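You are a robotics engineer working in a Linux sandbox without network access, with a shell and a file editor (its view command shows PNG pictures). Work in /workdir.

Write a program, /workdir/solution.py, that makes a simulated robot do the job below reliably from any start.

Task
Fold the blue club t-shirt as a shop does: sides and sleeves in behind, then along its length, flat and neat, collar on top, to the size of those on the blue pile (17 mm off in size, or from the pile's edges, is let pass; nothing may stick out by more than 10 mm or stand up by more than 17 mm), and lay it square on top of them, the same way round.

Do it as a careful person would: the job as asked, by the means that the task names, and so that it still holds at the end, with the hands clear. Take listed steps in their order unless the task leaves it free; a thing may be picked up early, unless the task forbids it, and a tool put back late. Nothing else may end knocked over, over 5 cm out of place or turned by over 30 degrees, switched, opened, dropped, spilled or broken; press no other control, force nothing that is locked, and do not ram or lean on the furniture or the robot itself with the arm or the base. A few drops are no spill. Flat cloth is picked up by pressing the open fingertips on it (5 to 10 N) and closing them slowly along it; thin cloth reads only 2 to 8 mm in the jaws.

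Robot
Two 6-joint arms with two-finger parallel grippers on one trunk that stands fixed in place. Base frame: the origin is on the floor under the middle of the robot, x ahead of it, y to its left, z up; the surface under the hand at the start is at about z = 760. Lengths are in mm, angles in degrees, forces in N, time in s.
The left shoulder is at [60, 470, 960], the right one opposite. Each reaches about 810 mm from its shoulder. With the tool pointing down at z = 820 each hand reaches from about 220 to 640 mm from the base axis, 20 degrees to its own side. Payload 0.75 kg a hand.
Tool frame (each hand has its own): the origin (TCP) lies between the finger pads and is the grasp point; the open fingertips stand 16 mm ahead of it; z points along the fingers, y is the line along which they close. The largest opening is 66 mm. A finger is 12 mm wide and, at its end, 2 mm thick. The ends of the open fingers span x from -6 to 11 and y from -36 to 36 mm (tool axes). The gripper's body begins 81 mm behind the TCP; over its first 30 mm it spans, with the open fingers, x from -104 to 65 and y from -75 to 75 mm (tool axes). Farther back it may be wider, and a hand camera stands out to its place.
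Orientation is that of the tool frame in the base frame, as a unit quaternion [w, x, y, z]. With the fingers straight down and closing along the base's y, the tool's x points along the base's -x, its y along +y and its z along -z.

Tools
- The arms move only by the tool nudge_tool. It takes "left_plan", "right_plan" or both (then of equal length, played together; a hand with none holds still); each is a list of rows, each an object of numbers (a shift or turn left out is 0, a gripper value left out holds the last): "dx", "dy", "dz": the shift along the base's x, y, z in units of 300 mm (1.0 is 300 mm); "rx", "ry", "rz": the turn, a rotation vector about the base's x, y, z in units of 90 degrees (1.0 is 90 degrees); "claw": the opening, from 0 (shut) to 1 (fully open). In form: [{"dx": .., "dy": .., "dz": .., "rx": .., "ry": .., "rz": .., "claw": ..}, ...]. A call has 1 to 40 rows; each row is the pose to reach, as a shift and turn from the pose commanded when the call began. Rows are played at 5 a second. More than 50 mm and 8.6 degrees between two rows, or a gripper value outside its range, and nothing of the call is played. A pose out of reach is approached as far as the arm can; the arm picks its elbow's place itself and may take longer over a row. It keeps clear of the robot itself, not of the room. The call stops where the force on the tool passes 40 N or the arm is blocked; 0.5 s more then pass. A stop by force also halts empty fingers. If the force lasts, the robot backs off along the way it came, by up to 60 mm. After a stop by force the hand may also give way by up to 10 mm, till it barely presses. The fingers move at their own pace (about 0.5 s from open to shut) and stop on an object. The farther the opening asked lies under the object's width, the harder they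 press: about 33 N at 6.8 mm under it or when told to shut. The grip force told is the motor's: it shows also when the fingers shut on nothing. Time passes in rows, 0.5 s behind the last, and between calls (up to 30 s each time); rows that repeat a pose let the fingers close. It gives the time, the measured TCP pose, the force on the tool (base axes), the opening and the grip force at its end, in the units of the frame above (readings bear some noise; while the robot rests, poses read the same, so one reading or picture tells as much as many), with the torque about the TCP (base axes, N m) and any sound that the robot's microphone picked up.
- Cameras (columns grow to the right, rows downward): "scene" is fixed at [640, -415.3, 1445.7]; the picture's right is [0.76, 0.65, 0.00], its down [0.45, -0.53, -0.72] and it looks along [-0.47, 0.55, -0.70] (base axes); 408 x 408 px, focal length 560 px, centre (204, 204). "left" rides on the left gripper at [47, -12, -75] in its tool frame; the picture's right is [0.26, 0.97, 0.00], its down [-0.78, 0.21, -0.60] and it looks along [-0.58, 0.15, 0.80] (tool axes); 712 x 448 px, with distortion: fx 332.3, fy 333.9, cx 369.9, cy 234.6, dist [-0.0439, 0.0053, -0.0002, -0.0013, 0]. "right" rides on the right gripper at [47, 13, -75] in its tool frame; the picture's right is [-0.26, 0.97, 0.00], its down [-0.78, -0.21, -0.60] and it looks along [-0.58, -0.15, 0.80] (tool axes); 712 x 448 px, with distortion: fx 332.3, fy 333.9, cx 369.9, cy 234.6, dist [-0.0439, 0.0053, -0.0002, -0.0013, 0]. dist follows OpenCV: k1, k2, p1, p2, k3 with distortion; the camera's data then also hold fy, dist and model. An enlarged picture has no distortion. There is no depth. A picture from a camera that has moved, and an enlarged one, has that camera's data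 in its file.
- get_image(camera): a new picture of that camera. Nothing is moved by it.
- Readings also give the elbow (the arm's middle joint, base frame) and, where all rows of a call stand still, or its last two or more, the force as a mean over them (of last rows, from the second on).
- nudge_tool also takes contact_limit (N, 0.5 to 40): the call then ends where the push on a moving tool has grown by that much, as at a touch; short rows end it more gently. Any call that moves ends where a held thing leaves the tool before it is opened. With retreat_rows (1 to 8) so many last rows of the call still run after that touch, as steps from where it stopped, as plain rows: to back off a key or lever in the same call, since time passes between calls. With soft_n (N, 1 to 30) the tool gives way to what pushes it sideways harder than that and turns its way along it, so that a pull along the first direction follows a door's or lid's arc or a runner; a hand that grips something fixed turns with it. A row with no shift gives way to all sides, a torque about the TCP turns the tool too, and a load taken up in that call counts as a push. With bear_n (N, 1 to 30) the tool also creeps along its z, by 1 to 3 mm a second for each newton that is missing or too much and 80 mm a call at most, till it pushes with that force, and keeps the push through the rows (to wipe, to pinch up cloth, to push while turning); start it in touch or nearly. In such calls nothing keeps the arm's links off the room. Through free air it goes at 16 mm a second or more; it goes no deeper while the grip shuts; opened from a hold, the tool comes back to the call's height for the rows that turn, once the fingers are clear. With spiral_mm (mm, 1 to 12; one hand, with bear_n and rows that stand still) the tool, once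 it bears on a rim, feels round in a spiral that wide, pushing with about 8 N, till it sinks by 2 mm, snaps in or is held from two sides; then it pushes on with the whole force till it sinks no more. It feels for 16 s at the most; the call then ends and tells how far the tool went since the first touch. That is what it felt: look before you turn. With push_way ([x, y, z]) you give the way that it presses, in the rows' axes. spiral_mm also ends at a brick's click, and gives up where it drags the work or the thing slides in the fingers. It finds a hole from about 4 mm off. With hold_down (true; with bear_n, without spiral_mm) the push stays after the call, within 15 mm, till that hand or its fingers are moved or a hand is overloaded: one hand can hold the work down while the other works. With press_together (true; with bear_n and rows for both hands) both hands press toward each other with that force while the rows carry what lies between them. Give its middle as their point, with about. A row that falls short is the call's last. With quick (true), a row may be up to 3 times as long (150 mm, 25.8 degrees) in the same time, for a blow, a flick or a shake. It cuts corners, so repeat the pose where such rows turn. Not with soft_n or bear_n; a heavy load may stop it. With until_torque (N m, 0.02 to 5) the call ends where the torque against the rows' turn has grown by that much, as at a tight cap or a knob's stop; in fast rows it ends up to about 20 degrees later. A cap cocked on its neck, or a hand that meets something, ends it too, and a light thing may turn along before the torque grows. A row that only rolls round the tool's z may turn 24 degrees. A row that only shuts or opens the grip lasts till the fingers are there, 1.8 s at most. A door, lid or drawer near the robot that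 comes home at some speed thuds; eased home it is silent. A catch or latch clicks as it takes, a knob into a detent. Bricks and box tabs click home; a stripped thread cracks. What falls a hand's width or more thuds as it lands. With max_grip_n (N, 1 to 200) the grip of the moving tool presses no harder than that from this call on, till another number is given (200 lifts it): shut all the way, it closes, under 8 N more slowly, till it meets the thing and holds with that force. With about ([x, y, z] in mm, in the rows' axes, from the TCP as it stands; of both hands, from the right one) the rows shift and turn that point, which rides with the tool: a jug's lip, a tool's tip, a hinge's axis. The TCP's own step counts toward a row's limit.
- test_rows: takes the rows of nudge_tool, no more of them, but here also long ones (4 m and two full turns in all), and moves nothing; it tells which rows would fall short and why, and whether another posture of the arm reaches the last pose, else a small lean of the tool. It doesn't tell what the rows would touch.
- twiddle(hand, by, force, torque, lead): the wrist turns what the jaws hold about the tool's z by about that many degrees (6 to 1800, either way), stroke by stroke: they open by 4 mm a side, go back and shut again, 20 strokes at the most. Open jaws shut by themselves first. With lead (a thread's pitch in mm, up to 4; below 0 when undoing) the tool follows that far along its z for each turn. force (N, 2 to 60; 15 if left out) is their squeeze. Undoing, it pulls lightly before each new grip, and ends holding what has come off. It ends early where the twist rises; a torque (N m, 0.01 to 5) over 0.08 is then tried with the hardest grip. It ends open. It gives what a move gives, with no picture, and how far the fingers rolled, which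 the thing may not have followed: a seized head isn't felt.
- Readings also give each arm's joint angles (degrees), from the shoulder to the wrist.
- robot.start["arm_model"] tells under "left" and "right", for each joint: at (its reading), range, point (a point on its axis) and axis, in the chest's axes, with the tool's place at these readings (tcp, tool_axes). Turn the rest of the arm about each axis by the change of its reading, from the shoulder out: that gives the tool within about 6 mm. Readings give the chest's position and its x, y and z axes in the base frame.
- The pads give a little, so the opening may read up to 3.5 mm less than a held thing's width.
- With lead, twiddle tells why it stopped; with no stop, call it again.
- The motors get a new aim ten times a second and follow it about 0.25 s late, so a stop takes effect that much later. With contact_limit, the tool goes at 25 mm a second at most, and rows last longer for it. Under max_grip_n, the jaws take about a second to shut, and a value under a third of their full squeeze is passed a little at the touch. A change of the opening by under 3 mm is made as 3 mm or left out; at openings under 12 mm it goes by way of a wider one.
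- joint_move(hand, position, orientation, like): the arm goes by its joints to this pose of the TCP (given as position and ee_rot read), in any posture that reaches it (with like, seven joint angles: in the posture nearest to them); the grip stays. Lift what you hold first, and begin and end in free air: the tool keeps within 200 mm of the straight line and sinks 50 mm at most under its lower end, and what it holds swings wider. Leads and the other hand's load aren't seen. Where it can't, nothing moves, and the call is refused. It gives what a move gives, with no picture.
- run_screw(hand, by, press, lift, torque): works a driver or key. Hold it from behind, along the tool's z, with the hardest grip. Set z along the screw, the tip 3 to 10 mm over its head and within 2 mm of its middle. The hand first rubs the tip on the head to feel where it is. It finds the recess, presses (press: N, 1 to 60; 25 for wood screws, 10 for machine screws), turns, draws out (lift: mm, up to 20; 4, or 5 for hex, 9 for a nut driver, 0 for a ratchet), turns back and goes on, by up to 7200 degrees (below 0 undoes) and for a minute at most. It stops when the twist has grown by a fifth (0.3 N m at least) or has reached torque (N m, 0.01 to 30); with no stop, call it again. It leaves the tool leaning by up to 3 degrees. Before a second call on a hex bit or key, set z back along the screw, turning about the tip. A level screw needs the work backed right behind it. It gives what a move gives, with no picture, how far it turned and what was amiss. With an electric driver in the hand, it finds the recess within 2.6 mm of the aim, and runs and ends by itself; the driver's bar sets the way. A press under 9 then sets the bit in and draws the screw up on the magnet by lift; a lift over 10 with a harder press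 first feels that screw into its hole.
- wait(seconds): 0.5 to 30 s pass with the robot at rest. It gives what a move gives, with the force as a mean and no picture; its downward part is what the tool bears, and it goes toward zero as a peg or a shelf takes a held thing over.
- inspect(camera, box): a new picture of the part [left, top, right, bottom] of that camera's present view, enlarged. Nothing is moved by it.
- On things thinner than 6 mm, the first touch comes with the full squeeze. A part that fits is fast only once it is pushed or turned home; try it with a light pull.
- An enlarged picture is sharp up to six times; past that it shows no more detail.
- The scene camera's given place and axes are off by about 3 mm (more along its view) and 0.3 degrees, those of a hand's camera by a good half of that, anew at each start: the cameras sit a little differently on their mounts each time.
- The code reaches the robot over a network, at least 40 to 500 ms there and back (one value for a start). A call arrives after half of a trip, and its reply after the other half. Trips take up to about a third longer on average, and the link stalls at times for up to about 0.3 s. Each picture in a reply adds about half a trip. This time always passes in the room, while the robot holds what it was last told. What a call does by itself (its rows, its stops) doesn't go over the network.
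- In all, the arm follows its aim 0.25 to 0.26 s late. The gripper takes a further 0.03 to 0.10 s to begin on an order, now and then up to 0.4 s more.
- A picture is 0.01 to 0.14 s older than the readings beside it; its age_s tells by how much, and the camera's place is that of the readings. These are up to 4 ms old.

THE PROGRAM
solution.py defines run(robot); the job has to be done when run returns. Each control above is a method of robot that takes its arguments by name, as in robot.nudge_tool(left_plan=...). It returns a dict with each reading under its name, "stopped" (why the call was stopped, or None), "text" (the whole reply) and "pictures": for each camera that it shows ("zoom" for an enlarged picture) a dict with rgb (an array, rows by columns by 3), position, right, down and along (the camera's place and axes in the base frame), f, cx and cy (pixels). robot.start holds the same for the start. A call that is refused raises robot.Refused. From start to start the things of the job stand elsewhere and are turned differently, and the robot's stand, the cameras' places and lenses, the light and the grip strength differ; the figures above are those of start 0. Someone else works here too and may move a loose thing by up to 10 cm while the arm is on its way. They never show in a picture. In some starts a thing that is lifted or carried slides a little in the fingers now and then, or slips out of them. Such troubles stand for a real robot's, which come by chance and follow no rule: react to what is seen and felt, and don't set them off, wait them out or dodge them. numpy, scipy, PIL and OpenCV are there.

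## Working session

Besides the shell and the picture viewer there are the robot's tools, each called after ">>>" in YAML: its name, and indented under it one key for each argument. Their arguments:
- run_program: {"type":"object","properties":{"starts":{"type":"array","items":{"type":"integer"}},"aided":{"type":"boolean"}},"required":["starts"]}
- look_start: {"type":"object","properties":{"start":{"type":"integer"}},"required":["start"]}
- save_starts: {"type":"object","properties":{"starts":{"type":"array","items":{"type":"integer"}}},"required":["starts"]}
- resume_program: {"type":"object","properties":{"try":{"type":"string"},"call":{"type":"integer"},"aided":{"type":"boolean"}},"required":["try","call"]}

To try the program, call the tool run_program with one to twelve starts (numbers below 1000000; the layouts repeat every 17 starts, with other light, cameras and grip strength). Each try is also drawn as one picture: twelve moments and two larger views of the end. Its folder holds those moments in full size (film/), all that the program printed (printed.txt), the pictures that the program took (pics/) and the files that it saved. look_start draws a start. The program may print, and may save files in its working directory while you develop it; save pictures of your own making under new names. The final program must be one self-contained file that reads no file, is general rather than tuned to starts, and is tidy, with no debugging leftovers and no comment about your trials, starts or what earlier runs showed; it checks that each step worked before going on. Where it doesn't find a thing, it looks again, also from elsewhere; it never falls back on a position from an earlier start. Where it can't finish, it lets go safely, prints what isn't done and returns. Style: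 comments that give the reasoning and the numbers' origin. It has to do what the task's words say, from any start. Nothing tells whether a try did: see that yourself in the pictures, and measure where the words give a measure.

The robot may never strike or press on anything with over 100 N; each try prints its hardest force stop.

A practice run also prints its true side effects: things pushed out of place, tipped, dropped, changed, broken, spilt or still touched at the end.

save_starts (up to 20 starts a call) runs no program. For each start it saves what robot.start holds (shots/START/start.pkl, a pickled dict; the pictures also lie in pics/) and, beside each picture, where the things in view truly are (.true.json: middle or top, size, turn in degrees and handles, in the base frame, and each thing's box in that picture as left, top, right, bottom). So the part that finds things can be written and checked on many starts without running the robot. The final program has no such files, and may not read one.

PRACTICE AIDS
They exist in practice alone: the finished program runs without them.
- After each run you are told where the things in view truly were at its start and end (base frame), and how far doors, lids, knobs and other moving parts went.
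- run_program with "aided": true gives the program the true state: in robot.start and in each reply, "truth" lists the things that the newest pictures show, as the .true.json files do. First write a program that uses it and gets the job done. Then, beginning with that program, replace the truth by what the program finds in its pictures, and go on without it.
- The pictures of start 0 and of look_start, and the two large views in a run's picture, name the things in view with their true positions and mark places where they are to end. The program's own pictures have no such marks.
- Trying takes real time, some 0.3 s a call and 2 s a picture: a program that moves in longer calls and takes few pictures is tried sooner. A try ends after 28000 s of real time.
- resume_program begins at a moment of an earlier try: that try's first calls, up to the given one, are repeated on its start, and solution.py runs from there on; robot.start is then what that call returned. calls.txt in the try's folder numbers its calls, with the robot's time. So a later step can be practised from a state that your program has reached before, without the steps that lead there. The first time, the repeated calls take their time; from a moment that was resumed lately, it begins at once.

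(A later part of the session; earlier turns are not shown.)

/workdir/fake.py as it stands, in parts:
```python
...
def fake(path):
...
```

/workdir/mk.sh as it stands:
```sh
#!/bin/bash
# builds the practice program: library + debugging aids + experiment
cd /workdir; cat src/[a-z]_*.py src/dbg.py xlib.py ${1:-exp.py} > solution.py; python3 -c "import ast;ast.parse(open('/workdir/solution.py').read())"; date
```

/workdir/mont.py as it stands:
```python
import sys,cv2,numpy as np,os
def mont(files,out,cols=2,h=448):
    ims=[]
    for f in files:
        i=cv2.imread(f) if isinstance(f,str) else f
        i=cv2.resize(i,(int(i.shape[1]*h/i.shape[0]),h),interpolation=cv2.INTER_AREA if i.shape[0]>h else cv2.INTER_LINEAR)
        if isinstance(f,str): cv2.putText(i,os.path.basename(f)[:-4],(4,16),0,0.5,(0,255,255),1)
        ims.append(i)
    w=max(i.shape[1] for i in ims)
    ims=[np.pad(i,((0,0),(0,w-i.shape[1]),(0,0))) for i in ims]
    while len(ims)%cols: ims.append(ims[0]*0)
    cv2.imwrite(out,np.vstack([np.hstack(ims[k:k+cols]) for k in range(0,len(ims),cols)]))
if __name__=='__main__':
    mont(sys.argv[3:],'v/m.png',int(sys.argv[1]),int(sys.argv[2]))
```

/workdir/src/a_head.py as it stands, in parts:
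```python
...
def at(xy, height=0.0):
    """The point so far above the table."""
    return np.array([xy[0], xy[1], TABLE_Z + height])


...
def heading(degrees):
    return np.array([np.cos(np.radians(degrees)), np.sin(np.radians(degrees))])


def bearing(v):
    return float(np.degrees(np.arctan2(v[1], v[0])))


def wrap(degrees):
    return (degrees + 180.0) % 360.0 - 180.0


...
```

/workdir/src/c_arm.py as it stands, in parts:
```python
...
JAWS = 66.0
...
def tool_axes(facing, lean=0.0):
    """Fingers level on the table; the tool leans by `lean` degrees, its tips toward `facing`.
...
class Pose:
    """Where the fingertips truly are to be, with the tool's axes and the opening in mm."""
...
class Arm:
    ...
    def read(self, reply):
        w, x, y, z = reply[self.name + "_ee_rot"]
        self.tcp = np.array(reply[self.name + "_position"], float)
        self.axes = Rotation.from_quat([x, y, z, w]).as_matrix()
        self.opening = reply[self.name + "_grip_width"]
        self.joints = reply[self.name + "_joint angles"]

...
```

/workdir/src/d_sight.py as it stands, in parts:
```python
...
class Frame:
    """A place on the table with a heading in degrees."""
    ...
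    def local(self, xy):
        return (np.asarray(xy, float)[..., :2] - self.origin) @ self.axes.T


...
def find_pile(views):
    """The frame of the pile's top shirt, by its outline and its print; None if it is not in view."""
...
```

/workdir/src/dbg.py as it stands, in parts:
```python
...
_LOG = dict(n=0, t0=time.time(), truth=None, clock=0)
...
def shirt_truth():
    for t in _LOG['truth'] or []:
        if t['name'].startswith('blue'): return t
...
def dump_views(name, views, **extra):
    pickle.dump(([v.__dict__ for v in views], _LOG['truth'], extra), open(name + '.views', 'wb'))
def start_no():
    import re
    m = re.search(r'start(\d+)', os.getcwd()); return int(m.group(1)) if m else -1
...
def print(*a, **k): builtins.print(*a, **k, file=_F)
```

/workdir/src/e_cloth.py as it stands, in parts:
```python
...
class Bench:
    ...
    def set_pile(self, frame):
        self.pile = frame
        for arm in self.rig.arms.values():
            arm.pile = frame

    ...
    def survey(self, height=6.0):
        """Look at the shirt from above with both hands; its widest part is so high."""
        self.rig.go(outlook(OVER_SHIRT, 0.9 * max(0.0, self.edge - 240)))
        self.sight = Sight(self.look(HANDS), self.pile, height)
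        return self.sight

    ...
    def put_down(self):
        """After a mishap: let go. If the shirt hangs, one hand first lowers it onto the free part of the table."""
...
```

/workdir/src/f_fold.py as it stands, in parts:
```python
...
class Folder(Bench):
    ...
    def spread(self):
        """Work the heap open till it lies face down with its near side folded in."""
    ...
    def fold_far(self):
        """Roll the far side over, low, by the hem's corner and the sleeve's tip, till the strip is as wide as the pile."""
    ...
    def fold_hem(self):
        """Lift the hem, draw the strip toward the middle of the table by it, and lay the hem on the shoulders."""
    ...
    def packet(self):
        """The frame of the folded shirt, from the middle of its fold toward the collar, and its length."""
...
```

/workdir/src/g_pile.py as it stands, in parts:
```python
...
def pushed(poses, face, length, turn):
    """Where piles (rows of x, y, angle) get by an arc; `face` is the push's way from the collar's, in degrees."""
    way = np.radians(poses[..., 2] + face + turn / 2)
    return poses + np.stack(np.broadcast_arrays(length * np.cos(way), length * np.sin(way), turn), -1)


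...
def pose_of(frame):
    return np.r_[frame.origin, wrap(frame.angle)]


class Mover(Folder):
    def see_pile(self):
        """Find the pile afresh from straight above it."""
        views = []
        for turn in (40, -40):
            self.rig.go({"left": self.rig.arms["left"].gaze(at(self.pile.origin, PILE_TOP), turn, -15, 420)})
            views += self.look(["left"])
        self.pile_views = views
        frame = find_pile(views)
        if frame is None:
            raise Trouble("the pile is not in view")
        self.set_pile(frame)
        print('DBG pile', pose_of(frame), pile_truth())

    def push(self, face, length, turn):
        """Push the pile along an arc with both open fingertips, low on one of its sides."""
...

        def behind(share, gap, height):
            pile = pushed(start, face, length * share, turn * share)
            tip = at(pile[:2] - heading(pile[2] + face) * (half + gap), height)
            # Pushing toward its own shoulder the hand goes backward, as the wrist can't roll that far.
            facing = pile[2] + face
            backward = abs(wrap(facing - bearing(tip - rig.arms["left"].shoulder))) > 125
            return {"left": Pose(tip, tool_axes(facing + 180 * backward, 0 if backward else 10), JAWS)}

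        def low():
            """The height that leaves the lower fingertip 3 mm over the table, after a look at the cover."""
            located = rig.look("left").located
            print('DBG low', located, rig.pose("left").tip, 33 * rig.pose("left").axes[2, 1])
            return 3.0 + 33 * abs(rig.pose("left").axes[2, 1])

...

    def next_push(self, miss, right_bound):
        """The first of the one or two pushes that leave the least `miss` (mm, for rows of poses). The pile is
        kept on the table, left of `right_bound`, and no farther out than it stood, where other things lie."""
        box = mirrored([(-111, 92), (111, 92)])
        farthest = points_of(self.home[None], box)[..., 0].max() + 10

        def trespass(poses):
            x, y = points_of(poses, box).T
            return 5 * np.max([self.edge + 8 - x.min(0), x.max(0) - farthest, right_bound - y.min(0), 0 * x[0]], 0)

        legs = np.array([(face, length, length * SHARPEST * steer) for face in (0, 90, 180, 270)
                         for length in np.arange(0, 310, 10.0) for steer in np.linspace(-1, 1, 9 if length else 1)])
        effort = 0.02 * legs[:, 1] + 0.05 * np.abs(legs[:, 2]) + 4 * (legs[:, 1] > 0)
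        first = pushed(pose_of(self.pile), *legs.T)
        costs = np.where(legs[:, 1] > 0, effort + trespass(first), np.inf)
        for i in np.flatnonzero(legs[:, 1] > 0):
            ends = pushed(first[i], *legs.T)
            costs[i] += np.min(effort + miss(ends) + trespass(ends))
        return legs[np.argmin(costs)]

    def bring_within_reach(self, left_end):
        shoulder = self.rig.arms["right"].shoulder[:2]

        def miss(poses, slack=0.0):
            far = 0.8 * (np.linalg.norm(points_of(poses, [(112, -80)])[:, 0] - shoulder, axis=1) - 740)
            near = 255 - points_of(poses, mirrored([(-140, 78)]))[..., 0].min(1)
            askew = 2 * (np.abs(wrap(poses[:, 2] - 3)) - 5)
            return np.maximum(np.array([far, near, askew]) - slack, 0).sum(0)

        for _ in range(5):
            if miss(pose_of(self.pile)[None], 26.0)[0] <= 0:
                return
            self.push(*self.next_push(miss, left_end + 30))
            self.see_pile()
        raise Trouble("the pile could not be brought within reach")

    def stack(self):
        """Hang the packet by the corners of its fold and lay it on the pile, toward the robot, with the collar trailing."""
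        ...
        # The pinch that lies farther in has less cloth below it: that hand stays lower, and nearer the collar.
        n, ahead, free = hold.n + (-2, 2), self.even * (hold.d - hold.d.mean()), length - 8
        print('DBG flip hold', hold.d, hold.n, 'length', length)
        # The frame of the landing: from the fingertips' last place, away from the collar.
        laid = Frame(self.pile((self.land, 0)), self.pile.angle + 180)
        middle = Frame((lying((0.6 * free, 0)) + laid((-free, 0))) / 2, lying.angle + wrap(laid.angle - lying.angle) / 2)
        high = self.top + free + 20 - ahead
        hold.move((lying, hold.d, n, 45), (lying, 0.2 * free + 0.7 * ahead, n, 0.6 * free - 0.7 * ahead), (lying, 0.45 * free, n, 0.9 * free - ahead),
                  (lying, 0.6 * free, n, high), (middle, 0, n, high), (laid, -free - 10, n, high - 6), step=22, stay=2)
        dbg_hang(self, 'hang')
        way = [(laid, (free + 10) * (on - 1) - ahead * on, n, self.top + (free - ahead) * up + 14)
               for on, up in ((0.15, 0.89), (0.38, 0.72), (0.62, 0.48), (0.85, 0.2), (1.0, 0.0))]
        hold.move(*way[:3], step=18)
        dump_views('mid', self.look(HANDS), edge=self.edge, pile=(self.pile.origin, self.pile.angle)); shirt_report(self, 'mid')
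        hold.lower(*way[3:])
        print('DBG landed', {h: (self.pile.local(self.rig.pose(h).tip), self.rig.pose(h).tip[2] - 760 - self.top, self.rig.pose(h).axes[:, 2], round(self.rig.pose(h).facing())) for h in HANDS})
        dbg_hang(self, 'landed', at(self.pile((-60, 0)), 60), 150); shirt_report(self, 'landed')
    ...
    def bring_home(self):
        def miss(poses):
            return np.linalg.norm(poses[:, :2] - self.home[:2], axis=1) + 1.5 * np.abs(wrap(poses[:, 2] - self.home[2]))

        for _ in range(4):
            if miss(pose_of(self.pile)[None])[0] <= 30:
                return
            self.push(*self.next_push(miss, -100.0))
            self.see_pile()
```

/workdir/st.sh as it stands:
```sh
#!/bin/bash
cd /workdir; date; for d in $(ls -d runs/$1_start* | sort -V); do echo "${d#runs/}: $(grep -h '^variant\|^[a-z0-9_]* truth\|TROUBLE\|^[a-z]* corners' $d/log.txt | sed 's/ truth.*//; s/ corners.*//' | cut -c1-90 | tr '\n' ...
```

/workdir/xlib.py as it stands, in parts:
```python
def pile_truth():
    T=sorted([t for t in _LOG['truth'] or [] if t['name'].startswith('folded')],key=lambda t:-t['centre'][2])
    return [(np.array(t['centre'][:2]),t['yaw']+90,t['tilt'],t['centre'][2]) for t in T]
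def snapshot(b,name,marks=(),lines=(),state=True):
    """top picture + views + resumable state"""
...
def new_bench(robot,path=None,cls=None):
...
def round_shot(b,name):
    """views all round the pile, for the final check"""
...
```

```bash
cd /workdir && python3 - <<'E'
p='src/g_pile.py'; s=open(p).read()
s=s.replace("tool_axes(facing + 180 * backward, 0 if backward else 10)","tool_axes(facing + 180 * backward, -10 if backward else 15)")
s=s.replace("def next_push(self, miss, right_bound):","def next_push(self, miss, right_bound, faces):").replace("for face in (0, 90, 180, 270)\n","for face in faces\n")
s=s.replace("self.next_push(miss, left_end + 30)","self.next_push(miss, left_end + 30, (0, 90, 180, 270))").replace("self.next_push(miss, -100.0)","self.next_push(miss, -100.0, (0, 90, 270))")
s=s.replace('''        self.pile_views = views
        frame = find_pile(views)
''','''        dump_views('pile%d' % _LOG['calls'], views, pile=(self.pile.origin, self.pile.angle))
        frame = find_pile(views)
''')
open(p,'w').write(s)
E
cat > exp.py <<'E'
RESUME={}
STARTS=[0,1,2,3,4,6,8,10,11,13,14,15]
def setup(b):
    b.hem_bite=34; b.bite=46; b.inset=17; b.side_in=18; b.sweep=None; b.squeeze=None; b.gap=20; b.land=-80; b.top=42; b.even=1; b.least=1.0; b.totals=(166,177)
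    b.patience=400; b.gather=60; b.cuff=8
def run(robot):
    k=start_no(); resumed=robot.start.get('clock',0)>5 or 'clock' not in robot.start
    b=new_bench(robot,RESUME[k] if resumed else None,Mover); setup(b)
    try:
        while True:
            b.spread()
            try:
                b.fold_far(); snapshot(b,'strip')
                b.fold_hem(); snapshot(b,'packet')
                b.packet(); break
            except Trouble as e:
                print('TROUBLE',e); b.put_down(); b.survey(); snapshot(b,'undone')
        b.see_pile(); b.home=pose_of(b.pile); b.bring_within_reach(b.sight.points[:,1].max()); b.survey(8.0); snapshot(b,'ready')
        b.stack(); round_shot(b,'stacked')
        if _LOG['clock']<540:
            b.bring_home(); t=shirt_truth(); F=Frame(*pile_truth()[0][:2])
            print('home pile',pile_truth(),'home',b.home); print('home corners',F.local(np.array(t['corners'])).round().tolist(),'neck',F.local(np.array(t['neck'])),'top',t['top_z']-802)
    except Trouble as e:
        print('TROUBLE',e); b.put_down(); b.survey(); snapshot(b,'trouble')
E
cat > t21.py <<'E'
exec(open('fake.py').read()); exec(open('exp.py').read())
for path,pile in (('runs/041_start5/packet.pkl',((495,160),-5)),('runs/041_start5/packet.pkl',((408,190),0))):
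    b=fake(path); shirt_report=lambda *a:None; setup(b)
    b.set_pile(Frame(*pile)); b.look=lambda h:[b.sight.views[0]]*len(h)
    try: b.stack(); round_shot(b,'v/x'); b.push(90,150,0); b.push(0,100,0)
    except Trouble as e: print(e)
b.put_down()
E
python3 t21.py 2>&1 | cut -c1-200; ./mk.sh
```

```text
DBG packet [ 374.9 -124.2] -91 width [194.5 191.5 191.5 194.5 190.  180.5] fold [-109.  -111.5 -105.  -101.5 -107.5] collar [108.  108.  108.5 107.5 107.5 105.   92.5  92.   93.5  96.5  98.  105.   96
DBG spots [-79.   77.8] [15. 17.]
   #96 t=3.9000000000000004 real=0 n=16  l:[294.8, -31.2, 851.1] w=66.0 F=0 r:[455.9, -35.0, 851.0] w=66.0 F=0 spare {'left': 3.9, 'right': 0.0} gap 14 l f0 l15 r f0 l0
   #97 t=5.0 real=0 n=2  l:[294.8, -31.2, 803.1] w=46.0 F=0 r:[456.1, -34.7, 803.0] w=46.0 F=0 spare {'left': 11.3, 'right': 0.3} gap 17 l f0 l15 r f0 l0
   #98 t=6.1 real=0 n=2  l:[294.8, -31.2, 797.1] w=46.0 F=0 r:[456.1, -34.8, 797.0] w=46.0 F=0 spare {'left': 11.5, 'right': 0.2} gap 17 l f0 l15 r f0 l0
   #99 t=7.199999999999999 real=0 n=2  l:[294.9, -31.5, 777.2] w=46.0 F=0 r:[456.2, -34.7, 777.2] w=46.0 F=0 spare {'left': 10.7, 'right': -0.3} gap 17 l f0 l15 r f0 l1
   #100 t=8.1 real=0 n=1  l:[294.9, -31.5, 777.2] w=3 F=0 r:[456.2, -34.7, 777.2] w=3 F=0 spare {'left': 10.7, 'right': -0.3} gap 17 l f0 l15 r f0 l1
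DBG pinch {'left': (array([-0.1,  0.2,  1.1]), 3, -1, 16), 'right': (array([-0.2, -0.2,  1.2]), 3, -1, 0)}
DBG flip hold [14.8 17.2] [-79.1  77.7] length 215.73076923076923
   #101 t=16.799999999999997 real=0 n=40  l:[628.2, 224.9, 1039.6] w=3 F=0 r:[610.8, 52.6, 1026.8] w=3 F=0 spare {'left': 0.2, 'right': 0.1} gap 14 l f-93 l25 r f-117 l68
   #102 t=17.699999999999996 real=0 n=1  l:[628.2, 224.9, 1039.6] w=3 F=0 r:[610.8, 52.6, 1026.8] w=3 F=0 spare {'left': 0.2, 'right': 0.1} gap 85 l f-93 l26 r f-117 l68
   #103 t=20.799999999999997 real=0 n=12  l:[503.8, 238.1, 932.3] w=3 F=0 r:[486.2, 70.9, 927.2] w=3 F=0 spare {'left': 0.3, 'right': 0.3} gap 38 l f-95 l0 r f-91 l35
   #104 t=23.099999999999998 real=0 n=8  l:[421.0, 245.4, 832.0] w=3 F=0 r:[411.2, 77.9, 829.0] w=3 F=0 spare {'left': 15.0, 'right': 0.1} gap 21 l f-95 l0 r f-80 l28
DBG lowered {'left': (array([0., 0., 0.]), 3, -95, 0), 'right': (array([-0., -0.,  0.]), 3, -80, 28)}
DBG landed {'left': (array([-81.2,  81.1]), np.float64(14.0), array([ 0.,  0., -1.]), -95), 'right': (array([-78.8, -79.7]), np.float64(14.046517421221893), array([-0.1,  0.5, -0.9]), -80)}
   #105 t=23.999999999999996 real=0 n=1  l:[421.0, 245.4, 832.0] w=16.0 F=0 r:[411.2, 77.9, 829.0] w=16.0 F=0 spare {'left': 32.2, 'right': 1.0} gap 34 l f-95 l0 r f-80 l27
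   #106 t=27.299999999999997 real=0 n=13  l:[369.2, 249.9, 922.0] w=30.0 F=0 r:[359.4, 82.5, 919.0] w=30.0 F=0 spare {'left': 31.6, 'right': 1.3} gap 34 l f-95 l0 r f-80 l27
   #107 t=30.599999999999998 real=0 n=13  r:[377.9, -299.6, 1175.7] w=66.0 F=0 spare {'right': 0.2} gap 999 r f10 l5
   #108 t=34.099999999999994 real=0 n=14  l:[371.8, 127.3, 1130.4] w=66.0 F=0 spare {'left': 1.9} gap 999 l f4 l6
   #109 t=36.99999999999999 real=0 n=11  l:[449.7, 243.8, 1141.8] w=66.0 F=0 spare {'left': 0.3} gap 999 l f-75 l0
   #110 t=39.49999999999999 real=0 n=9  l:[518.2, 430.7, 1006.1] w=66.0 F=0 r:[470.9, -110.6, 1006.1] w=66.0 F=0 spare {'left': 3.3, 'right': 5.8} gap 354 l f-80 l14 r f70 l14
   #111 t=40.99999999999999 real=0 n=4  l:[517.0, 437.7, 848.5] w=66.0 F=0 r:[468.5, -117.3, 848.6] w=66.0 F=0 spare {'left': 21.1, 'right': 7.9} gap 397 l f-80 l42 r f70 l42
   #112 t=42.29999999999999 real=0 n=3  l:[517.0, 437.7, 968.5] w=66.0 F=0 r:[468.5, -117.3, 968.6] w=66.0 F=0 spare {'left': 24.0, 'right': 11.2} gap 490 l f-80 l41 r f69 l41
   #113 t=44.99999999999999 real=0 n=10  r:[377.9, -299.6, 1175.7] w=66.0 F=0 spare {'right': 0.2} gap 999 r f10 l5
v/x pile [(array([492., 453.]), 4.0, 0, 791.0), (array([504., 459.]), 1.0, 0, 770.0)] seen [495. 160.  -5.]
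v/x corners [[-245.0, -463.0], [-232.0, -673.0], [-76.0, -653.0], [-60.0, -474.0]] own [[-168.0, -671.0], [-100.0, -667.0], [-181.0, -550.0], [-177.0, -602.0]] neck [-159.5 -660.5] top 6.0
   #114 t=48.099999999999994 real=0 n=12  l:[480.3, 25.0, 830.7] w=66.0 F=0 spare {'left': 0.1} gap 999 l f-94 l10
DBG low True [483.4  27.5 815. ] 6.00046955041533
   #115 t=48.99999999999999 real=0 n=1  l:[480.3, 25.0, 799.7] w=66.0 F=0 spare {'left': 0.7} gap 999 l f-94 l10
DBG low True [483.4  27.5 784. ] 6.000469550415331
   #116 t=50.099999999999994 real=0 n=2  l:[481.2, 31.8, 785.7] w=66.0 F=0 spare {'left': 0.7} gap 999 l f-93 l9
   #117 t=57.599999999999994 real=0 n=34  l:[492.9, 135.3, 785.1] w=66.0 F=0 spare {'left': 0.0} gap 999 l f85 l14
DBG low True [493.1 137.  769. ] -1.8318679906315083e-15
   #118 t=59.89999999999999 real=0 n=8  l:[499.3, 210.1, 779.2] w=66.0 F=0 spare {'left': 4.1} gap 999 l f85 l15
DBG low True [499.5 211.8 763.1] 0.0
   #119 t=61.39999999999999 real=0 n=4  l:[496.3, 175.2, 899.2] w=66.0 F=0 spare {'left': 4.6} gap 999 l f85 l15
DBG pushed 90 150 0 [508.1 309.4  -5. ]
   #120 t=64.89999999999999 real=0 n=14  l:[353.0, 323.0, 831.1] w=66.0 F=0 spare {'left': 7.3} gap 999 l f-5 l15
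DBG low True [354.7 322.8 815. ] -4.579669976578771e-16
   #121 t=65.8 real=0 n=1  l:[352.9, 323.0, 800.1] w=66.0 F=0 spare {'left': 0.8} gap 999 l f-5 l14
DBG low True [354.6 322.8 784. ] 0.0
   #122 t=66.89999999999999 real=0 n=2  l:[360.3, 322.2, 780.6] w=66.0 F=0 spare {'left': 0.9} gap 999 l f-4 l12
   #123 t=69.39999999999999 real=0 n=9  l:[437.6, 315.6, 779.1] w=66.0 F=0 spare {'left': 0.7} gap 999 l f-5 l14
DBG low True [439.3 315.4 763. ] 1.717376241217039e-16
   #124 t=71.3 real=0 n=6  l:[487.4, 311.2, 779.1] w=66.0 F=0 spare {'left': 4.7} gap 999 l f-5 l14
DBG low True [489.1 311.  763. ] 0.0
   #125 t=72.8 real=0 n=4  l:[452.5, 314.3, 899.1] w=66.0 F=0 spare {'left': 7.9} gap 999 l f-5 l14
DBG pushed 0 100 0 [607.7 300.7  -5. ]
DBG packet [ 374.9 -124.2] -91 width [194.5 191.5 191.5 194.5 190.  180.5] fold [-109.  -111.5 -105.  -101.5 -107.5] collar [108.  108.  108.5 107.5 107.5 105.   92.5  92.   93.5  96.5  98.  105.   96
DBG spots [-79.   77.8] [15. 17.]
   #96 t=3.9000000000000004 real=0 n=16  l:[294.8, -31.2, 851.1] w=66.0 F=0 r:[455.9, -35.0, 851.0] w=66.0 F=0 spare {'left': 3.9, 'right': 0.0} gap 14 l f0 l15 r f0 l0
   #97 t=5.0 real=0 n=2  l:[294.8, -31.2, 803.1] w=46.0 F=0 r:[456.1, -34.7, 803.0] w=46.0 F=0 spare {'left': 11.3, 'right': 0.3} gap 17 l f0 l15 r f0 l0
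   #98 t=6.1 real=0 n=2  l:[294.8, -31.2, 797.1] w=46.0 F=0 r:[456.1, -34.8, 797.0] w=46.0 F=0 spare {'left': 11.5, 'right': 0.2} gap 17 l f0 l15 r f0 l0
   #99 t=7.199999999999999 real=0 n=2  l:[294.9, -31.5, 777.2] w=46.0 F=0 r:[456.2, -34.7, 777.2] w=46.0 F=0 spare {'left': 10.7, 'right': -0.3} gap 17 l f0 l15 r f0 l1
   #100 t=8.1 real=0 n=1  l:[294.9, -31.5, 777.2] w=3 F=0 r:[456.2, -34.7, 777.2] w=3 F=0 spare {'left': 10.7, 'right': -0.3} gap 17 l f0 l15 r f0 l1
DBG pinch {'left': (array([-0.1,  0.2,  1.1]), 3, -1, 16), 'right': (array([-0.2, -0.2,  1.2]), 3, -1, 0)}
DBG flip hold [14.8 17.2] [-79.1  77.7] length 215.73076923076923
   #101 t=16.799999999999997 real=0 n=40  l:[545.2, 268.8, 1040.9] w=3 F=0 r:[537.5, 97.8, 1028.7] w=3 F=0 spare {'left': 0.5, 'right': 0.1} gap 14 l f-89 l1 r f-106 l60
   #102 t=19.9 real=0 n=12  l:[410.0, 268.6, 932.3] w=3 F=0 r:[408.1, 101.4, 928.2] w=3 F=0 spare {'left': 2.6, 'right': 0.1} gap 33 l f-90 l0 r f-82 l29
   #103 t=22.2 real=0 n=8  l:[326.8, 268.6, 832.0] w=3 F=0 r:[331.5, 102.9, 830.2] w=3 F=0 spare {'left': 25.6, 'right': 0.2} gap 15 l f-90 l0 r f-72 l19
DBG lowered {'left': (array([-0.,  0.,  0.]), 3, -90, 0), 'right': (array([0., 0., 0.]), 3, -73, 20)}
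DBG landed {'left': (array([-81.2,  81.1]), np.float64(14.0), array([ 0.,  0., -1.]), -90), 'right': (array([-78.8, -79.6]), np.float64(14.019968425739648), array([-0.1,  0.3, -0.9]), -73)}
   #104 t=23.099999999999998 real=0 n=1  l:[326.8, 268.6, 832.0] w=16.0 F=0 r:[331.5, 102.9, 830.2] w=16.0 F=0 spare {'left': 25.6, 'right': 0.7} gap 18 l f-90 l0 r f-72 l19
   #105 t=26.4 real=0 n=13  l:[274.8, 268.6, 922.0] w=30.0 F=0 r:[279.5, 102.9, 920.2] w=30.0 F=0 spare {'left': 24.8, 'right': 1.0} gap 18 l f-90 l0 r f-72 l19
   #106 t=29.5 real=0 n=12  r:[377.9, -299.6, 1175.7] w=66.0 F=0 spare {'right': 0.2} gap 999 r f10 l5
   #107 t=32.8 real=0 n=13  l:[350.0, 166.0, 1149.7] w=66.0 F=0 spare {'left': 0.1} gap 999 l f1 l6
   #108 t=35.699999999999996 real=0 n=11  l:[374.2, 243.0, 1149.7] w=66.0 F=0 spare {'left': 0.3} gap 999 l f-78 l6
   #109 t=38.4 real=0 n=10  l:[407.6, 461.7, 1006.1] w=66.0 F=0 r:[407.6, -81.7, 1006.1] w=66.0 F=0 spare {'left': 10.6, 'right': 5.6} gap 348 l f-75 l14 r f74 l14
   #110 t=39.9 real=0 n=4  l:[405.7, 468.5, 848.6] w=66.0 F=0 r:[405.7, -88.5, 848.6] w=66.0 F=0 spare {'left': 38.6, 'right': 5.1} gap 398 l f-74 l42 r f75 l42
   #111 t=41.199999999999996 real=0 n=3  l:[405.7, 468.5, 968.6] w=66.0 F=0 r:[405.7, -88.5, 968.6] w=66.0 F=0 spare {'left': 43.5, 'right': 8.1} gap 492 l f-75 l41 r f75 l42
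   #112 t=44.099999999999994 real=0 n=11  r:[377.9, -299.6, 1175.7] w=66.0 F=0 spare {'right': 0.2} gap 999 r f10 l5
v/x pile [(array([492., 453.]), 4.0, 0, 791.0), (array([504., 459.]), 1.0, 0, 770.0)] seen [408. 190.   0.]
v/x corners [[-245.0, -463.0], [-232.0, -673.0], [-76.0, -653.0], [-60.0, -474.0]] own [[-168.0, -671.0], [-100.0, -667.0], [-181.0, -550.0], [-177.0, -602.0]] neck [-159.5 -660.5] top 6.0
   #113 t=47.199999999999996 real=0 n=12  l:[408.0, 51.8, 830.3] w=66.0 F=0 spare {'left': 1.1} gap 999 l f-90 l9
DBG low True [408.  57. 815.] -2.7478019859472624e-15
   #114 t=48.099999999999994 real=0 n=1  l:[408.0, 51.7, 799.3] w=66.0 F=0 spare {'left': 3.9} gap 999 l f-90 l10
DBG low True [408.   56.9 784. ] 0.0
   #115 t=49.199999999999996 real=0 n=2  l:[408.3, 58.5, 779.3] w=66.0 F=0 spare {'left': 3.8} gap 999 l f-89 l11
   #116 t=52.099999999999994 real=0 n=11  l:[408.0, 161.7, 778.3] w=66.0 F=0 spare {'left': 5.7} gap 999 l f-90 l9
DBG low True [408.  166.9 763. ] 4.579669976578771e-16
   #117 t=58.99999999999999 real=0 n=31  l:[408.0, 240.3, 779.1] w=66.0 F=0 spare {'left': 21.9} gap 999 l f90 l14
DBG low True [408. 242. 763.] -6.411537967210279e-15
   #118 t=60.49999999999999 real=0 n=4  l:[408.0, 205.3, 899.1] w=66.0 F=0 spare {'left': 20.7} gap 999 l f90 l15
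DBG pushed 90 150 0 [408. 340.   0.]
   #119 t=64.19999999999999 real=0 n=15  l:[252.3, 340.0, 831.1] w=66.0 F=0 spare {'left': 7.1} gap 999 l f0 l15
DBG low True [254. 340. 815.] -7.192339194957319e-17
   #120 t=65.1 real=0 n=1  l:[252.7, 339.7, 800.1] w=66.0 F=0 spare {'left': 0.8} gap 999 l f0 l13
DBG low True [254. 340. 784.] 0.6413414680549623
   #121 t=66.19999999999999 real=0 n=2  l:[260.2, 339.1, 781.6] w=66.0 F=0 spare {'left': 1.0} gap 999 l f1 l11
   #122 t=68.69999999999999 real=0 n=9  l:[338.3, 339.5, 779.8] w=66.0 F=0 spare {'left': 0.0} gap 999 l f0 l11
DBG low True [339.  340.  763.6] 0.9725249172983974
   #123 t=70.6 real=0 n=6  l:[387.5, 339.9, 780.1] w=66.0 F=0 spare {'left': 0.6} gap 999 l f0 l14
DBG low True [389. 340. 764.] 0.2117029892173311
   #124 t=72.1 real=0 n=4  l:[352.5, 339.9, 900.1] w=66.0 F=0 spare {'left': 0.5} gap 999 l f0 l14
DBG pushed 0 100 0 [508. 340.   0.]
   #125 t=73.0 real=0 n=1  l:[352.5, 339.9, 900.1] w=40.0 F=0 r:[377.9, -299.6, 1175.7] w=40.0 F=0 spare {'left': 23.5, 'right': 0.2} gap 528 l f0 l14 r f10 l5
   #126 t=74.3 real=0 n=3  l:[352.5, 339.9, 990.1] w=40.0 F=0 r:[373.2, -302.1, 1266.0] w=40.0 F=0 spare {'left': 29.9, 'right': 0.6} gap 529 l f0 l14 r f11 l14
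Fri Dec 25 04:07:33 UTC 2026
```

```bash
cd /workdir && python3 - <<'E'
p='src/g_pile.py'; s=open(p).read()
a=s.index("        def behind(share"); b=s.index("        def low():")
s=s[:a]+'''        def place(share, gap):
            pile = pushed(start, face, length * share, turn * share)
            return pile[:2] - heading(pile[2] + face) * (half + gap), pile[2] + face

        # Pushing toward its own shoulder the hand goes backward, as the wrist can't roll that far.
        backward = any(abs(wrap(way - bearing(spot - rig.arms["left"].shoulder[:2]))) > 125
                       for spot, way in (place(share, 0) for share in (0, 0.5, 1)))

        def behind(share, gap, height):
            spot, way = place(share, gap)
            return {"left": Pose(at(spot, height), tool_axes(way + 180 * backward, -10 if backward else 15), JAWS)}

'''+s[b:]
s=s.replace("(laid, -free - 10, n, high - 6)","(laid, 5 - free, n, high - 4)")
open(p,'w').write(s)
E
python3 t21.py 2>&1 | cut -c1-200 | sed -n '22,45p'; ./mk.sh
```

```text
   #111 t=40.79999999999999 real=0 n=4  l:[517.0, 437.7, 848.5] w=66.0 F=0 r:[468.5, -117.3, 848.6] w=66.0 F=0 spare {'left': 21.1, 'right': 7.9} gap 397 l f-80 l42 r f70 l42
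   #112 t=42.09999999999999 real=0 n=3  l:[517.0, 437.7, 968.5] w=66.0 F=0 r:[468.5, -117.3, 968.6] w=66.0 F=0 spare {'left': 24.0, 'right': 11.2} gap 490 l f-80 l41 r f69 l41
   #113 t=44.79999999999999 real=0 n=10  r:[377.9, -299.6, 1175.7] w=66.0 F=0 spare {'right': 0.2} gap 999 r f10 l5
v/x pile [(array([492., 453.]), 4.0, 0, 791.0), (array([504., 459.]), 1.0, 0, 770.0)] seen [495. 160.  -5.]
v/x corners [[-245.0, -463.0], [-232.0, -673.0], [-76.0, -653.0], [-60.0, -474.0]] own [[-168.0, -671.0], [-100.0, -667.0], [-181.0, -550.0], [-177.0, -602.0]] neck [-159.5 -660.5] top 6.0
   #114 t=47.89999999999999 real=0 n=12  l:[480.3, 25.0, 830.7] w=66.0 F=0 spare {'left': 0.1} gap 999 l f-94 l10
DBG low True [483.4  27.5 815. ] 6.00046955041533
   #115 t=48.79999999999999 real=0 n=1  l:[480.3, 25.0, 799.7] w=66.0 F=0 spare {'left': 0.7} gap 999 l f-94 l10
DBG low True [483.4  27.5 784. ] 6.000469550415331
   #116 t=49.89999999999999 real=0 n=2  l:[481.2, 31.8, 785.7] w=66.0 F=0 spare {'left': 0.7} gap 999 l f-93 l9
   #117 t=52.79999999999999 real=0 n=11  l:[492.5, 131.8, 784.4] w=66.0 F=0 spare {'left': 0.0} gap 999 l f-95 l9
DBG low True [493.  137.  769.1] 0.0
   #118 t=55.09999999999999 real=0 n=8  l:[499.1, 206.6, 778.3] w=66.0 F=0 spare {'left': 5.7} gap 999 l f-95 l9
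DBG low True [499.6 211.8 763. ] 0.0
   #119 t=56.59999999999999 real=0 n=4  l:[496.1, 171.7, 898.3] w=66.0 F=0 spare {'left': 5.9} gap 999 l f-95 l9
DBG pushed 90 150 0 [508.1 309.4  -5. ]
   #120 t=60.29999999999999 real=0 n=15  l:[353.0, 323.0, 831.1] w=66.0 F=0 spare {'left': 7.3} gap 999 l f-4 l15
DBG low True [354.7 322.8 815. ] 1.1449174941446927e-16
   #121 t=61.19999999999999 real=0 n=1  l:[352.9, 323.0, 800.1] w=66.0 F=0 spare {'left': 0.8} gap 999 l f-5 l14
DBG low True [354.6 322.8 784. ] 0.0
   #122 t=62.29999999999999 real=0 n=2  l:[360.3, 322.2, 780.6] w=66.0 F=0 spare {'left': 0.9} gap 999 l f-4 l12
   #123 t=64.79999999999998 real=0 n=9  l:[437.6, 315.6, 779.1] w=66.0 F=0 spare {'left': 0.7} gap 999 l f-5 l14
DBG low True [439.3 315.4 763. ] 1.717376241217039e-16
   #124 t=66.69999999999999 real=0 n=6  l:[487.4, 311.2, 779.1] w=66.0 F=0 spare {'left': 4.7} gap 999 l f-5 l14
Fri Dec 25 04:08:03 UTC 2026
```

>>> run_program:
  starts: [0,1,2,3,4,6,8,10,11,13,14,15]
  aided: true

```text
start 0: the program ran to its end; ended at 539 s after 263 calls; force stops 3, the hardest at 43 N; side effects: club pile was pushed out of place; picture: runs/042_start0/film.png
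truly, at the start (base frame, mm): blue club t-shirt middle [469.0, 9.0, 782.0], its own corners (two of the hem, then the upper outer ends) [[516.0, 38.0, 763.0], [466.0, 3.0, 762.0], [429.0, 66.0, 761.0], [527.0, -99.0, 762.0]], the middle of its top edge [428.0, -32.0, 762.0], 22% lying open; folded club t-shirt middle [572.0, 216.0, 791.0], turned -89.0 degrees; folded club t-shirt middle [582.0, 219.0, 770.0], turned -92.0 degrees
truly, at the end (base frame, mm): blue club t-shirt middle [458.0, 420.0, 811.0], its own corners (two of the hem, then the upper outer ends) [[577.0, 428.0, 806.0], [461.0, 321.0, 808.0], [485.0, 413.0, 806.0], [524.0, 372.0, 803.0]], the middle of its top edge [557.0, 351.0, 803.0], 32% lying open; folded club t-shirt middle [486.0, 428.0, 791.0], turned -132.0 degrees; folded club t-shirt middle [470.0, 394.0, 770.0], turned -127.0 degrees

start 1: the program ran to its end; ended at 444 s after 211 calls; force stops 1, the hardest at 40 N; side effects: none; picture: runs/042_start1/film.png
truly, at the start (base frame, mm): blue club t-shirt middle [395.0, 77.0, 782.0], its own corners (two of the hem, then the upper outer ends) [[450.0, 80.0, 763.0], [389.0, 73.0, 762.0], [389.0, 147.0, 761.0], [392.0, -46.0, 761.0]], the middle of its top edge [340.0, 62.0, 762.0], 22% lying open; folded club t-shirt middle [445.0, 362.0, 791.0], turned -61.0 degrees; folded club t-shirt middle [451.0, 366.0, 770.0], turned -64.0 degrees
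truly, at the end (base frame, mm): blue club t-shirt middle [392.0, 336.0, 815.0], its own corners (two of the hem, then the upper outer ends) [[415.0, 447.0, 801.0], [521.0, 293.0, 810.0], [417.0, 344.0, 812.0], [458.0, 369.0, 815.0]], the middle of its top edge [501.0, 375.0, 803.0], 30% lying open; folded club t-shirt middle [406.0, 335.0, 791.0], turned -65.0 degrees
truly, parts that move: clipper lever turns from 0 (shut) to 16 (open) degrees: -0 at the start, -0 to -0 on the way, -0 at the end

start 2: the program ran to its end; ended at 452 s after 158 calls; force stops 0; side effects: none; picture: runs/042_start2/film.png
truly, at the start (base frame, mm): blue club t-shirt middle [405.0, 153.0, 782.0], its own corners (two of the hem, then the upper outer ends) [[442.0, 194.0, 763.0], [404.0, 146.0, 762.0], [351.0, 196.0, 761.0], [492.0, 65.0, 762.0]], the middle of its top edge [377.0, 102.0, 762.0], 22% lying open; folded club t-shirt middle [506.0, 416.0, 791.0], turned -65.0 degrees; folded club t-shirt middle [513.0, 422.0, 770.0], turned -68.0 degrees; stringing awl middle [746.0, 617.0, 766.0], turned 70.0 degrees; string hook middle [753.0, 553.0, 765.0], turned 96.0 degrees
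truly, at the end (base frame, mm): blue club t-shirt middle [396.0, -183.0, 765.0], its own corners (two of the hem, then the upper outer ends) [[523.0, 43.0, 762.0], [252.0, 33.0, 766.0], [286.0, -331.0, 768.0], [618.0, -272.0, 761.0]], the middle of its top edge [394.0, -368.0, 762.0], 87% lying open

start 3: the program ran to its end; ended at 472 s after 198 calls; force stops 0; side effects: none; picture: runs/042_start3/film.png
truly, at the start (base frame, mm): blue club t-shirt middle [435.0, 150.0, 782.0], its own corners (two of the hem, then the upper outer ends) [[485.0, 175.0, 763.0], [431.0, 145.0, 762.0], [401.0, 211.0, 761.0], [481.0, 36.0, 762.0]], the middle of its top edge [390.0, 114.0, 762.0], 22% lying open; folded club t-shirt middle [452.0, 416.0, 791.0], turned -92.0 degrees; folded club t-shirt middle [462.0, 417.0, 770.0], turned -94.0 degrees
truly, at the end (base frame, mm): blue club t-shirt middle [361.0, -141.0, 774.0], its own corners (two of the hem, then the upper outer ends) [[525.0, -134.0, 779.0], [318.0, 72.0, 773.0], [332.0, 65.0, 778.0], [321.0, -415.0, 767.0]], the middle of its top edge [419.0, -176.0, 766.0], 39% lying open

start 4: the program ran to its end; ended at 562 s after 251 calls; force stops 0; side effects: club pile was pushed out of place; picture: runs/042_start4/film.png
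truly, at the start (base frame, mm): blue club t-shirt middle [406.0, 44.0, 782.0], its own corners (two of the hem, then the upper outer ends) [[444.0, 84.0, 763.0], [404.0, 37.0, 762.0], [353.0, 90.0, 761.0], [488.0, -47.0, 762.0]], the middle of its top edge [376.0, -5.0, 762.0], 22% lying open; folded club t-shirt middle [464.0, 293.0, 791.0], turned -117.0 degrees; folded club t-shirt middle [473.0, 297.0, 770.0], turned -120.0 degrees
truly, at the end (base frame, mm): blue club t-shirt middle [455.0, 568.0, 814.0], its own corners (two of the hem, then the upper outer ends) [[546.0, 521.0, 803.0], [438.0, 454.0, 809.0], [477.0, 533.0, 817.0], [517.0, 519.0, 818.0]], the middle of its top edge [534.0, 483.0, 803.0], 30% lying open
truly, parts that move: clipper lever turns from 0 (shut) to 16 (open) degrees: -0 at the start, -0 to -0 on the way, -0 at the end
solution.py:725: RuntimeWarning: overflow encountered in multiply
  return np.where(mask, inside - 0.5, 0.5 - outside) * CELL

start 6: the program ran to its end; ended at 612 s after 265 calls; force stops 1, the hardest at 71 N; side effects: club pile was pushed out of place; picture: runs/042_start6/film.png
truly, at the start (base frame, mm): blue club t-shirt middle [382.0, -31.0, 782.0], its own corners (two of the hem, then the upper outer ends) [[434.0, -14.0, 763.0], [377.0, -36.0, 762.0], [358.0, 35.0, 761.0], [410.0, -150.0, 762.0]], the middle of its top edge [332.0, -59.0, 762.0], 22% lying open; folded club t-shirt middle [427.0, 360.0, 791.0], turned -92.0 degrees; folded club t-shirt middle [437.0, 360.0, 770.0], turned -95.0 degrees
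truly, at the end (base frame, mm): blue club t-shirt middle [341.0, 350.0, 814.0], its own corners (two of the hem, then the upper outer ends) [[401.0, 431.0, 803.0], [438.0, 289.0, 810.0], [363.0, 357.0, 815.0], [413.0, 365.0, 820.0]], the middle of its top edge [447.0, 393.0, 803.0], 29% lying open; folded club t-shirt middle [373.0, 343.0, 791.0], turned -74.0 degrees; folded club t-shirt middle [376.0, 345.0, 770.0], turned -78.0 degrees
truly, parts that move: pliers handle turns from 0 (shut) to 32 (open) degrees: -0 at the start, -0 to -0 on the way, -0 at the end; clipper lever turns from 0 (shut) to 16 (open) degrees: -0 at the start, -0 to -0 on the way, -0 at the end

start 8: the program ran to its end; ended at 485 s after 200 calls; force stops 0; side effects: none; picture: runs/042_start8/film.png
truly, at the start (base frame, mm): blue club t-shirt middle [418.0, -125.0, 782.0], its own corners (two of the hem, then the upper outer ends) [[468.0, -101.0, 763.0], [414.0, -131.0, 762.0], [385.0, -63.0, 761.0], [464.0, -239.0, 762.0]], the middle of its top edge [373.0, -161.0, 762.0], 22% lying open; folded club t-shirt middle [517.0, 263.0, 791.0], turned -73.0 degrees; folded club t-shirt middle [527.0, 274.0, 770.0], turned -76.0 degrees
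truly, at the end (base frame, mm): blue club t-shirt middle [495.0, 273.0, 814.0], its own corners (two of the hem, then the upper outer ends) [[539.0, 379.0, 787.0], [589.0, 220.0, 812.0], [507.0, 280.0, 815.0], [576.0, 305.0, 803.0]], the middle of its top edge [616.0, 295.0, 803.0], 31% lying open; folded club t-shirt middle [509.0, 268.0, 791.0], turned -71.0 degrees; folded club t-shirt middle [509.0, 272.0, 770.0], turned -73.0 degrees; stringing awl middle [746.0, 417.0, 766.0], turned 70.0 degrees
truly, parts that move: clipper lever turns from 0 (shut) to 16 (open) degrees: -0 at the start, -0 to -0 on the way, -0 at the end; pliers handle turns from 0 (shut) to 32 (open) degrees: -0 at the start, -0 to -0 on the way, -0 at the end

start 10: the program ran to its end; ended at 541 s after 226 calls; force stops 0; side effects: club pile was pushed out of place; picture: runs/042_start10/film.png
truly, at the start (base frame, mm): blue club t-shirt middle [447.0, 16.0, 782.0], its own corners (two of the hem, then the upper outer ends) [[502.0, 19.0, 763.0], [441.0, 12.0, 762.0], [440.0, 86.0, 761.0], [446.0, -107.0, 761.0]], the middle of its top edge [392.0, 1.0, 762.0], 22% lying open; folded club t-shirt middle [503.0, 250.0, 791.0], turned -95.0 degrees; folded club t-shirt middle [513.0, 248.0, 770.0], turned -98.0 degrees
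truly, at the end (base frame, mm): blue club t-shirt middle [474.0, 153.0, 814.0], its own corners (two of the hem, then the upper outer ends) [[582.0, 228.0, 787.0], [539.0, 74.0, 806.0], [493.0, 160.0, 806.0], [545.0, 139.0, 815.0]], the middle of its top edge [586.0, 134.0, 803.0], 31% lying open; stringing awl middle [796.0, 467.0, 766.0], turned 70.0 degrees; folded club t-shirt middle [497.0, 139.0, 791.0], turned -96.0 degrees; folded club t-shirt middle [506.0, 137.0, 770.0], turned -98.0 degrees; string hook middle [803.0, 403.0, 765.0], turned 96.0 degrees

start 11: the program ran to its end; ended at 631 s after 236 calls; force stops 2, the hardest at 47 N; side effects: club pile was pushed out of place; picture: runs/042_start11/film.png
truly, at the start (base frame, mm): blue club t-shirt middle [362.0, -17.0, 782.0], its own corners (two of the hem, then the upper outer ends) [[413.0, 4.0, 763.0], [357.0, -22.0, 762.0], [332.0, 47.0, 761.0], [400.0, -134.0, 762.0]], the middle of its top edge [314.0, -50.0, 762.0], 22% lying open; folded club t-shirt middle [484.0, 356.0, 791.0], turned -76.0 degrees; folded club t-shirt middle [494.0, 369.0, 770.0], turned -78.0 degrees
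truly, at the end (base frame, mm): blue club t-shirt middle [378.0, 338.0, 817.0], its own corners (two of the hem, then the upper outer ends) [[462.0, 395.0, 812.0], [462.0, 291.0, 808.0], [382.0, 364.0, 815.0], [442.0, 348.0, 823.0]], the middle of its top edge [483.0, 364.0, 804.0], 27% lying open; folded club t-shirt middle [401.0, 338.0, 791.0], turned -78.0 degrees; folded club t-shirt middle [410.0, 348.0, 770.0], turned -78.0 degrees
truly, parts that move: clipper lever turns from 0 (shut) to 16 (open) degrees: -0 at the start, -0 to -0 on the way, -0 at the end; pliers handle turns from 0 (shut) to 32 (open) degrees: -0 at the start, -0 to -0 on the way, -0 at the end

start 13: the program ran to its end; ended at 446 s after 212 calls; force stops 2, the hardest at 58 N; side effects: club pile was pushed out of place; picture: runs/042_start13/film.png
truly, at the start (base frame, mm): blue club t-shirt middle [498.0, 87.0, 782.0], its own corners (two of the hem, then the upper outer ends) [[543.0, 119.0, 763.0], [495.0, 80.0, 762.0], [455.0, 141.0, 761.0], [563.0, -18.0, 762.0]], the middle of its top edge [460.0, 44.0, 762.0], 22% lying open; folded club t-shirt middle [594.0, 359.0, 791.0], turned -64.0 degrees; folded club t-shirt middle [601.0, 364.0, 770.0], turned -67.0 degrees
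truly, at the end (base frame, mm): blue club t-shirt middle [459.0, 323.0, 813.0], its own corners (two of the hem, then the upper outer ends) [[570.0, 365.0, 810.0], [548.0, 270.0, 807.0], [466.0, 321.0, 815.0], [532.0, 307.0, 808.0]], the middle of its top edge [569.0, 325.0, 806.0], 27% lying open; folded club t-shirt middle [499.0, 331.0, 791.0], turned -86.0 degrees; folded club t-shirt middle [502.0, 335.0, 770.0], turned -89.0 degrees
truly, parts that move: clipper lever turns from 0 (shut) to 16 (open) degrees: -0 at the start, -0 to -0 on the way, -0 at the end

start 14: the program ran to its end; ended at 447 s after 226 calls; force stops 1, the hardest at 50 N; side effects: club pile was pushed out of place; picture: runs/042_start14/film.png
truly, at the start (base frame, mm): blue club t-shirt middle [490.0, -12.0, 782.0], its own corners (two of the hem, then the upper outer ends) [[539.0, 14.0, 763.0], [486.0, -18.0, 762.0], [454.0, 48.0, 761.0], [539.0, -125.0, 762.0]], the middle of its top edge [446.0, -49.0, 762.0], 22% lying open; folded club t-shirt middle [577.0, 222.0, 791.0], turned -107.0 degrees; folded club t-shirt middle [587.0, 223.0, 770.0], turned -109.0 degrees
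truly, at the end (base frame, mm): blue club t-shirt middle [444.0, 293.0, 813.0], its own corners (two of the hem, then the upper outer ends) [[575.0, 336.0, 807.0], [505.0, 194.0, 806.0], [488.0, 310.0, 809.0], [508.0, 259.0, 823.0]], the middle of its top edge [531.0, 233.0, 805.0], 30% lying open; folded club t-shirt middle [456.0, 281.0, 791.0], turned -107.0 degrees; folded club t-shirt middle [473.0, 269.0, 770.0], turned -111.0 degrees

start 15: the program ran to its end; ended at 428 s after 160 calls; force stops 0; side effects: none; picture: runs/042_start15/film.png
truly, at the start (base frame, mm): blue club t-shirt middle [538.0, -133.0, 782.0], its own corners (two of the hem, then the upper outer ends) [[593.0, -128.0, 763.0], [532.0, -137.0, 762.0], [529.0, -63.0, 761.0], [539.0, -256.0, 762.0]], the middle of its top edge [483.0, -150.0, 762.0], 22% lying open; folded club t-shirt middle [566.0, 253.0, 791.0], turned -95.0 degrees; folded club t-shirt middle [576.0, 251.0, 770.0], turned -98.0 degrees
truly, at the end (base frame, mm): blue club t-shirt middle [432.0, -139.0, 766.0], its own corners (two of the hem, then the upper outer ends) [[407.0, 117.0, 762.0], [583.0, -149.0, 772.0], [360.0, -407.0, 771.0], [578.0, 13.0, 769.0]], the middle of its top edge [520.0, -244.0, 762.0], 58% lying open; folded club t-shirt middle [566.0, 253.0, 791.0], turned -95.0 degrees
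```

```bash
cd /workdir && ./st.sh 042; python3 mont.py 3 450 $(ls runs/042_start*/stacked.png | sort -V)
```

```text
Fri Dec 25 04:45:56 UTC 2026
042_start0: b0_first b0_line b0_open b1_turn strip packet TROUBLE in push a move was stopped: stopped in row 4 (left hand): the force on the tool pa ready mid landed stacked TROUBLE in push a move was stopped: stopped in row 6 (left hand): the force on the tool pa TROUBLE in push a move was stopped: stopped in row 5 (left hand): the force on the tool pa home 
042_start1: b0_first b0_line b0_open b1_turn strip packet ready mid landed stacked TROUBLE in push a move was stopped: stopped in row 7 (left hand): the force on the tool pa home 
042_start2: b0_first b0_line b0_open b1_diag b2_turn b3_turn b4_turn b5_turn b6_turn b7_turn TROUBLE the shirt could not be spread out trouble 
042_start3: b0_first b0_line b0_open b1_first b1_line TROUBLE the fingers got no hold of the cloth b1_trouble b2_first b2_line b2_open b3_first b3_line b3_open TROUBLE the shirt could not be spread out trouble 
042_start4: b0_first b0_line b0_open b1_first b1_line b1_open b2_turn b3_turn strip packet ready mid landed stacked TROUBLE the pile is not in view trouble 
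042_start6: b0_first b0_line b0_open b1_diag b2_turn TROUBLE the cloth is out of reach undone b3_turn b4_turn strip packet ready mid landed stacked TROUBLE in push a move was stopped: stopped in row 3 (left hand): the force on the tool pa TROUBLE in push an arm has fallen short home 
042_start8: b0_first b0_line b0_open b1_turn strip packet ready mid landed stacked home 
042_start10: b0_first b0_line b0_open b1_first b1_line b1_open b2_first b2_line b2_open b3_turn strip packet ready mid landed stacked 
042_start11: b0_first b0_line b0_open b1_turn b2_turn b3_turn strip packet ready mid landed stacked TROUBLE in push a move was stopped: stopped in row 4 (left hand): the force on the tool pa TROUBLE in push a move was stopped: stopped in row 3 (left hand): the force on the tool pa home 
042_start13: b0_first b0_line b0_open b1_turn strip packet ready mid landed stacked TROUBLE in push a move was stopped: stopped in row 4 (left hand): the force on the tool pa TROUBLE in push a move was stopped: stopped in row 7 (left hand): the force on the tool pa home 
042_start14: b0_first b0_line b0_open b1_turn strip packet ready mid landed stacked TROUBLE in push a move was stopped: stopped in row 5 (left hand): the force on the tool pa home 
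042_start15: b0_first b0_line b0_open b1_diag b2_turn b3_first b3_line b3_open b4_line b4_open b5_diag TROUBLE the shirt could not be spread out trouble 
```

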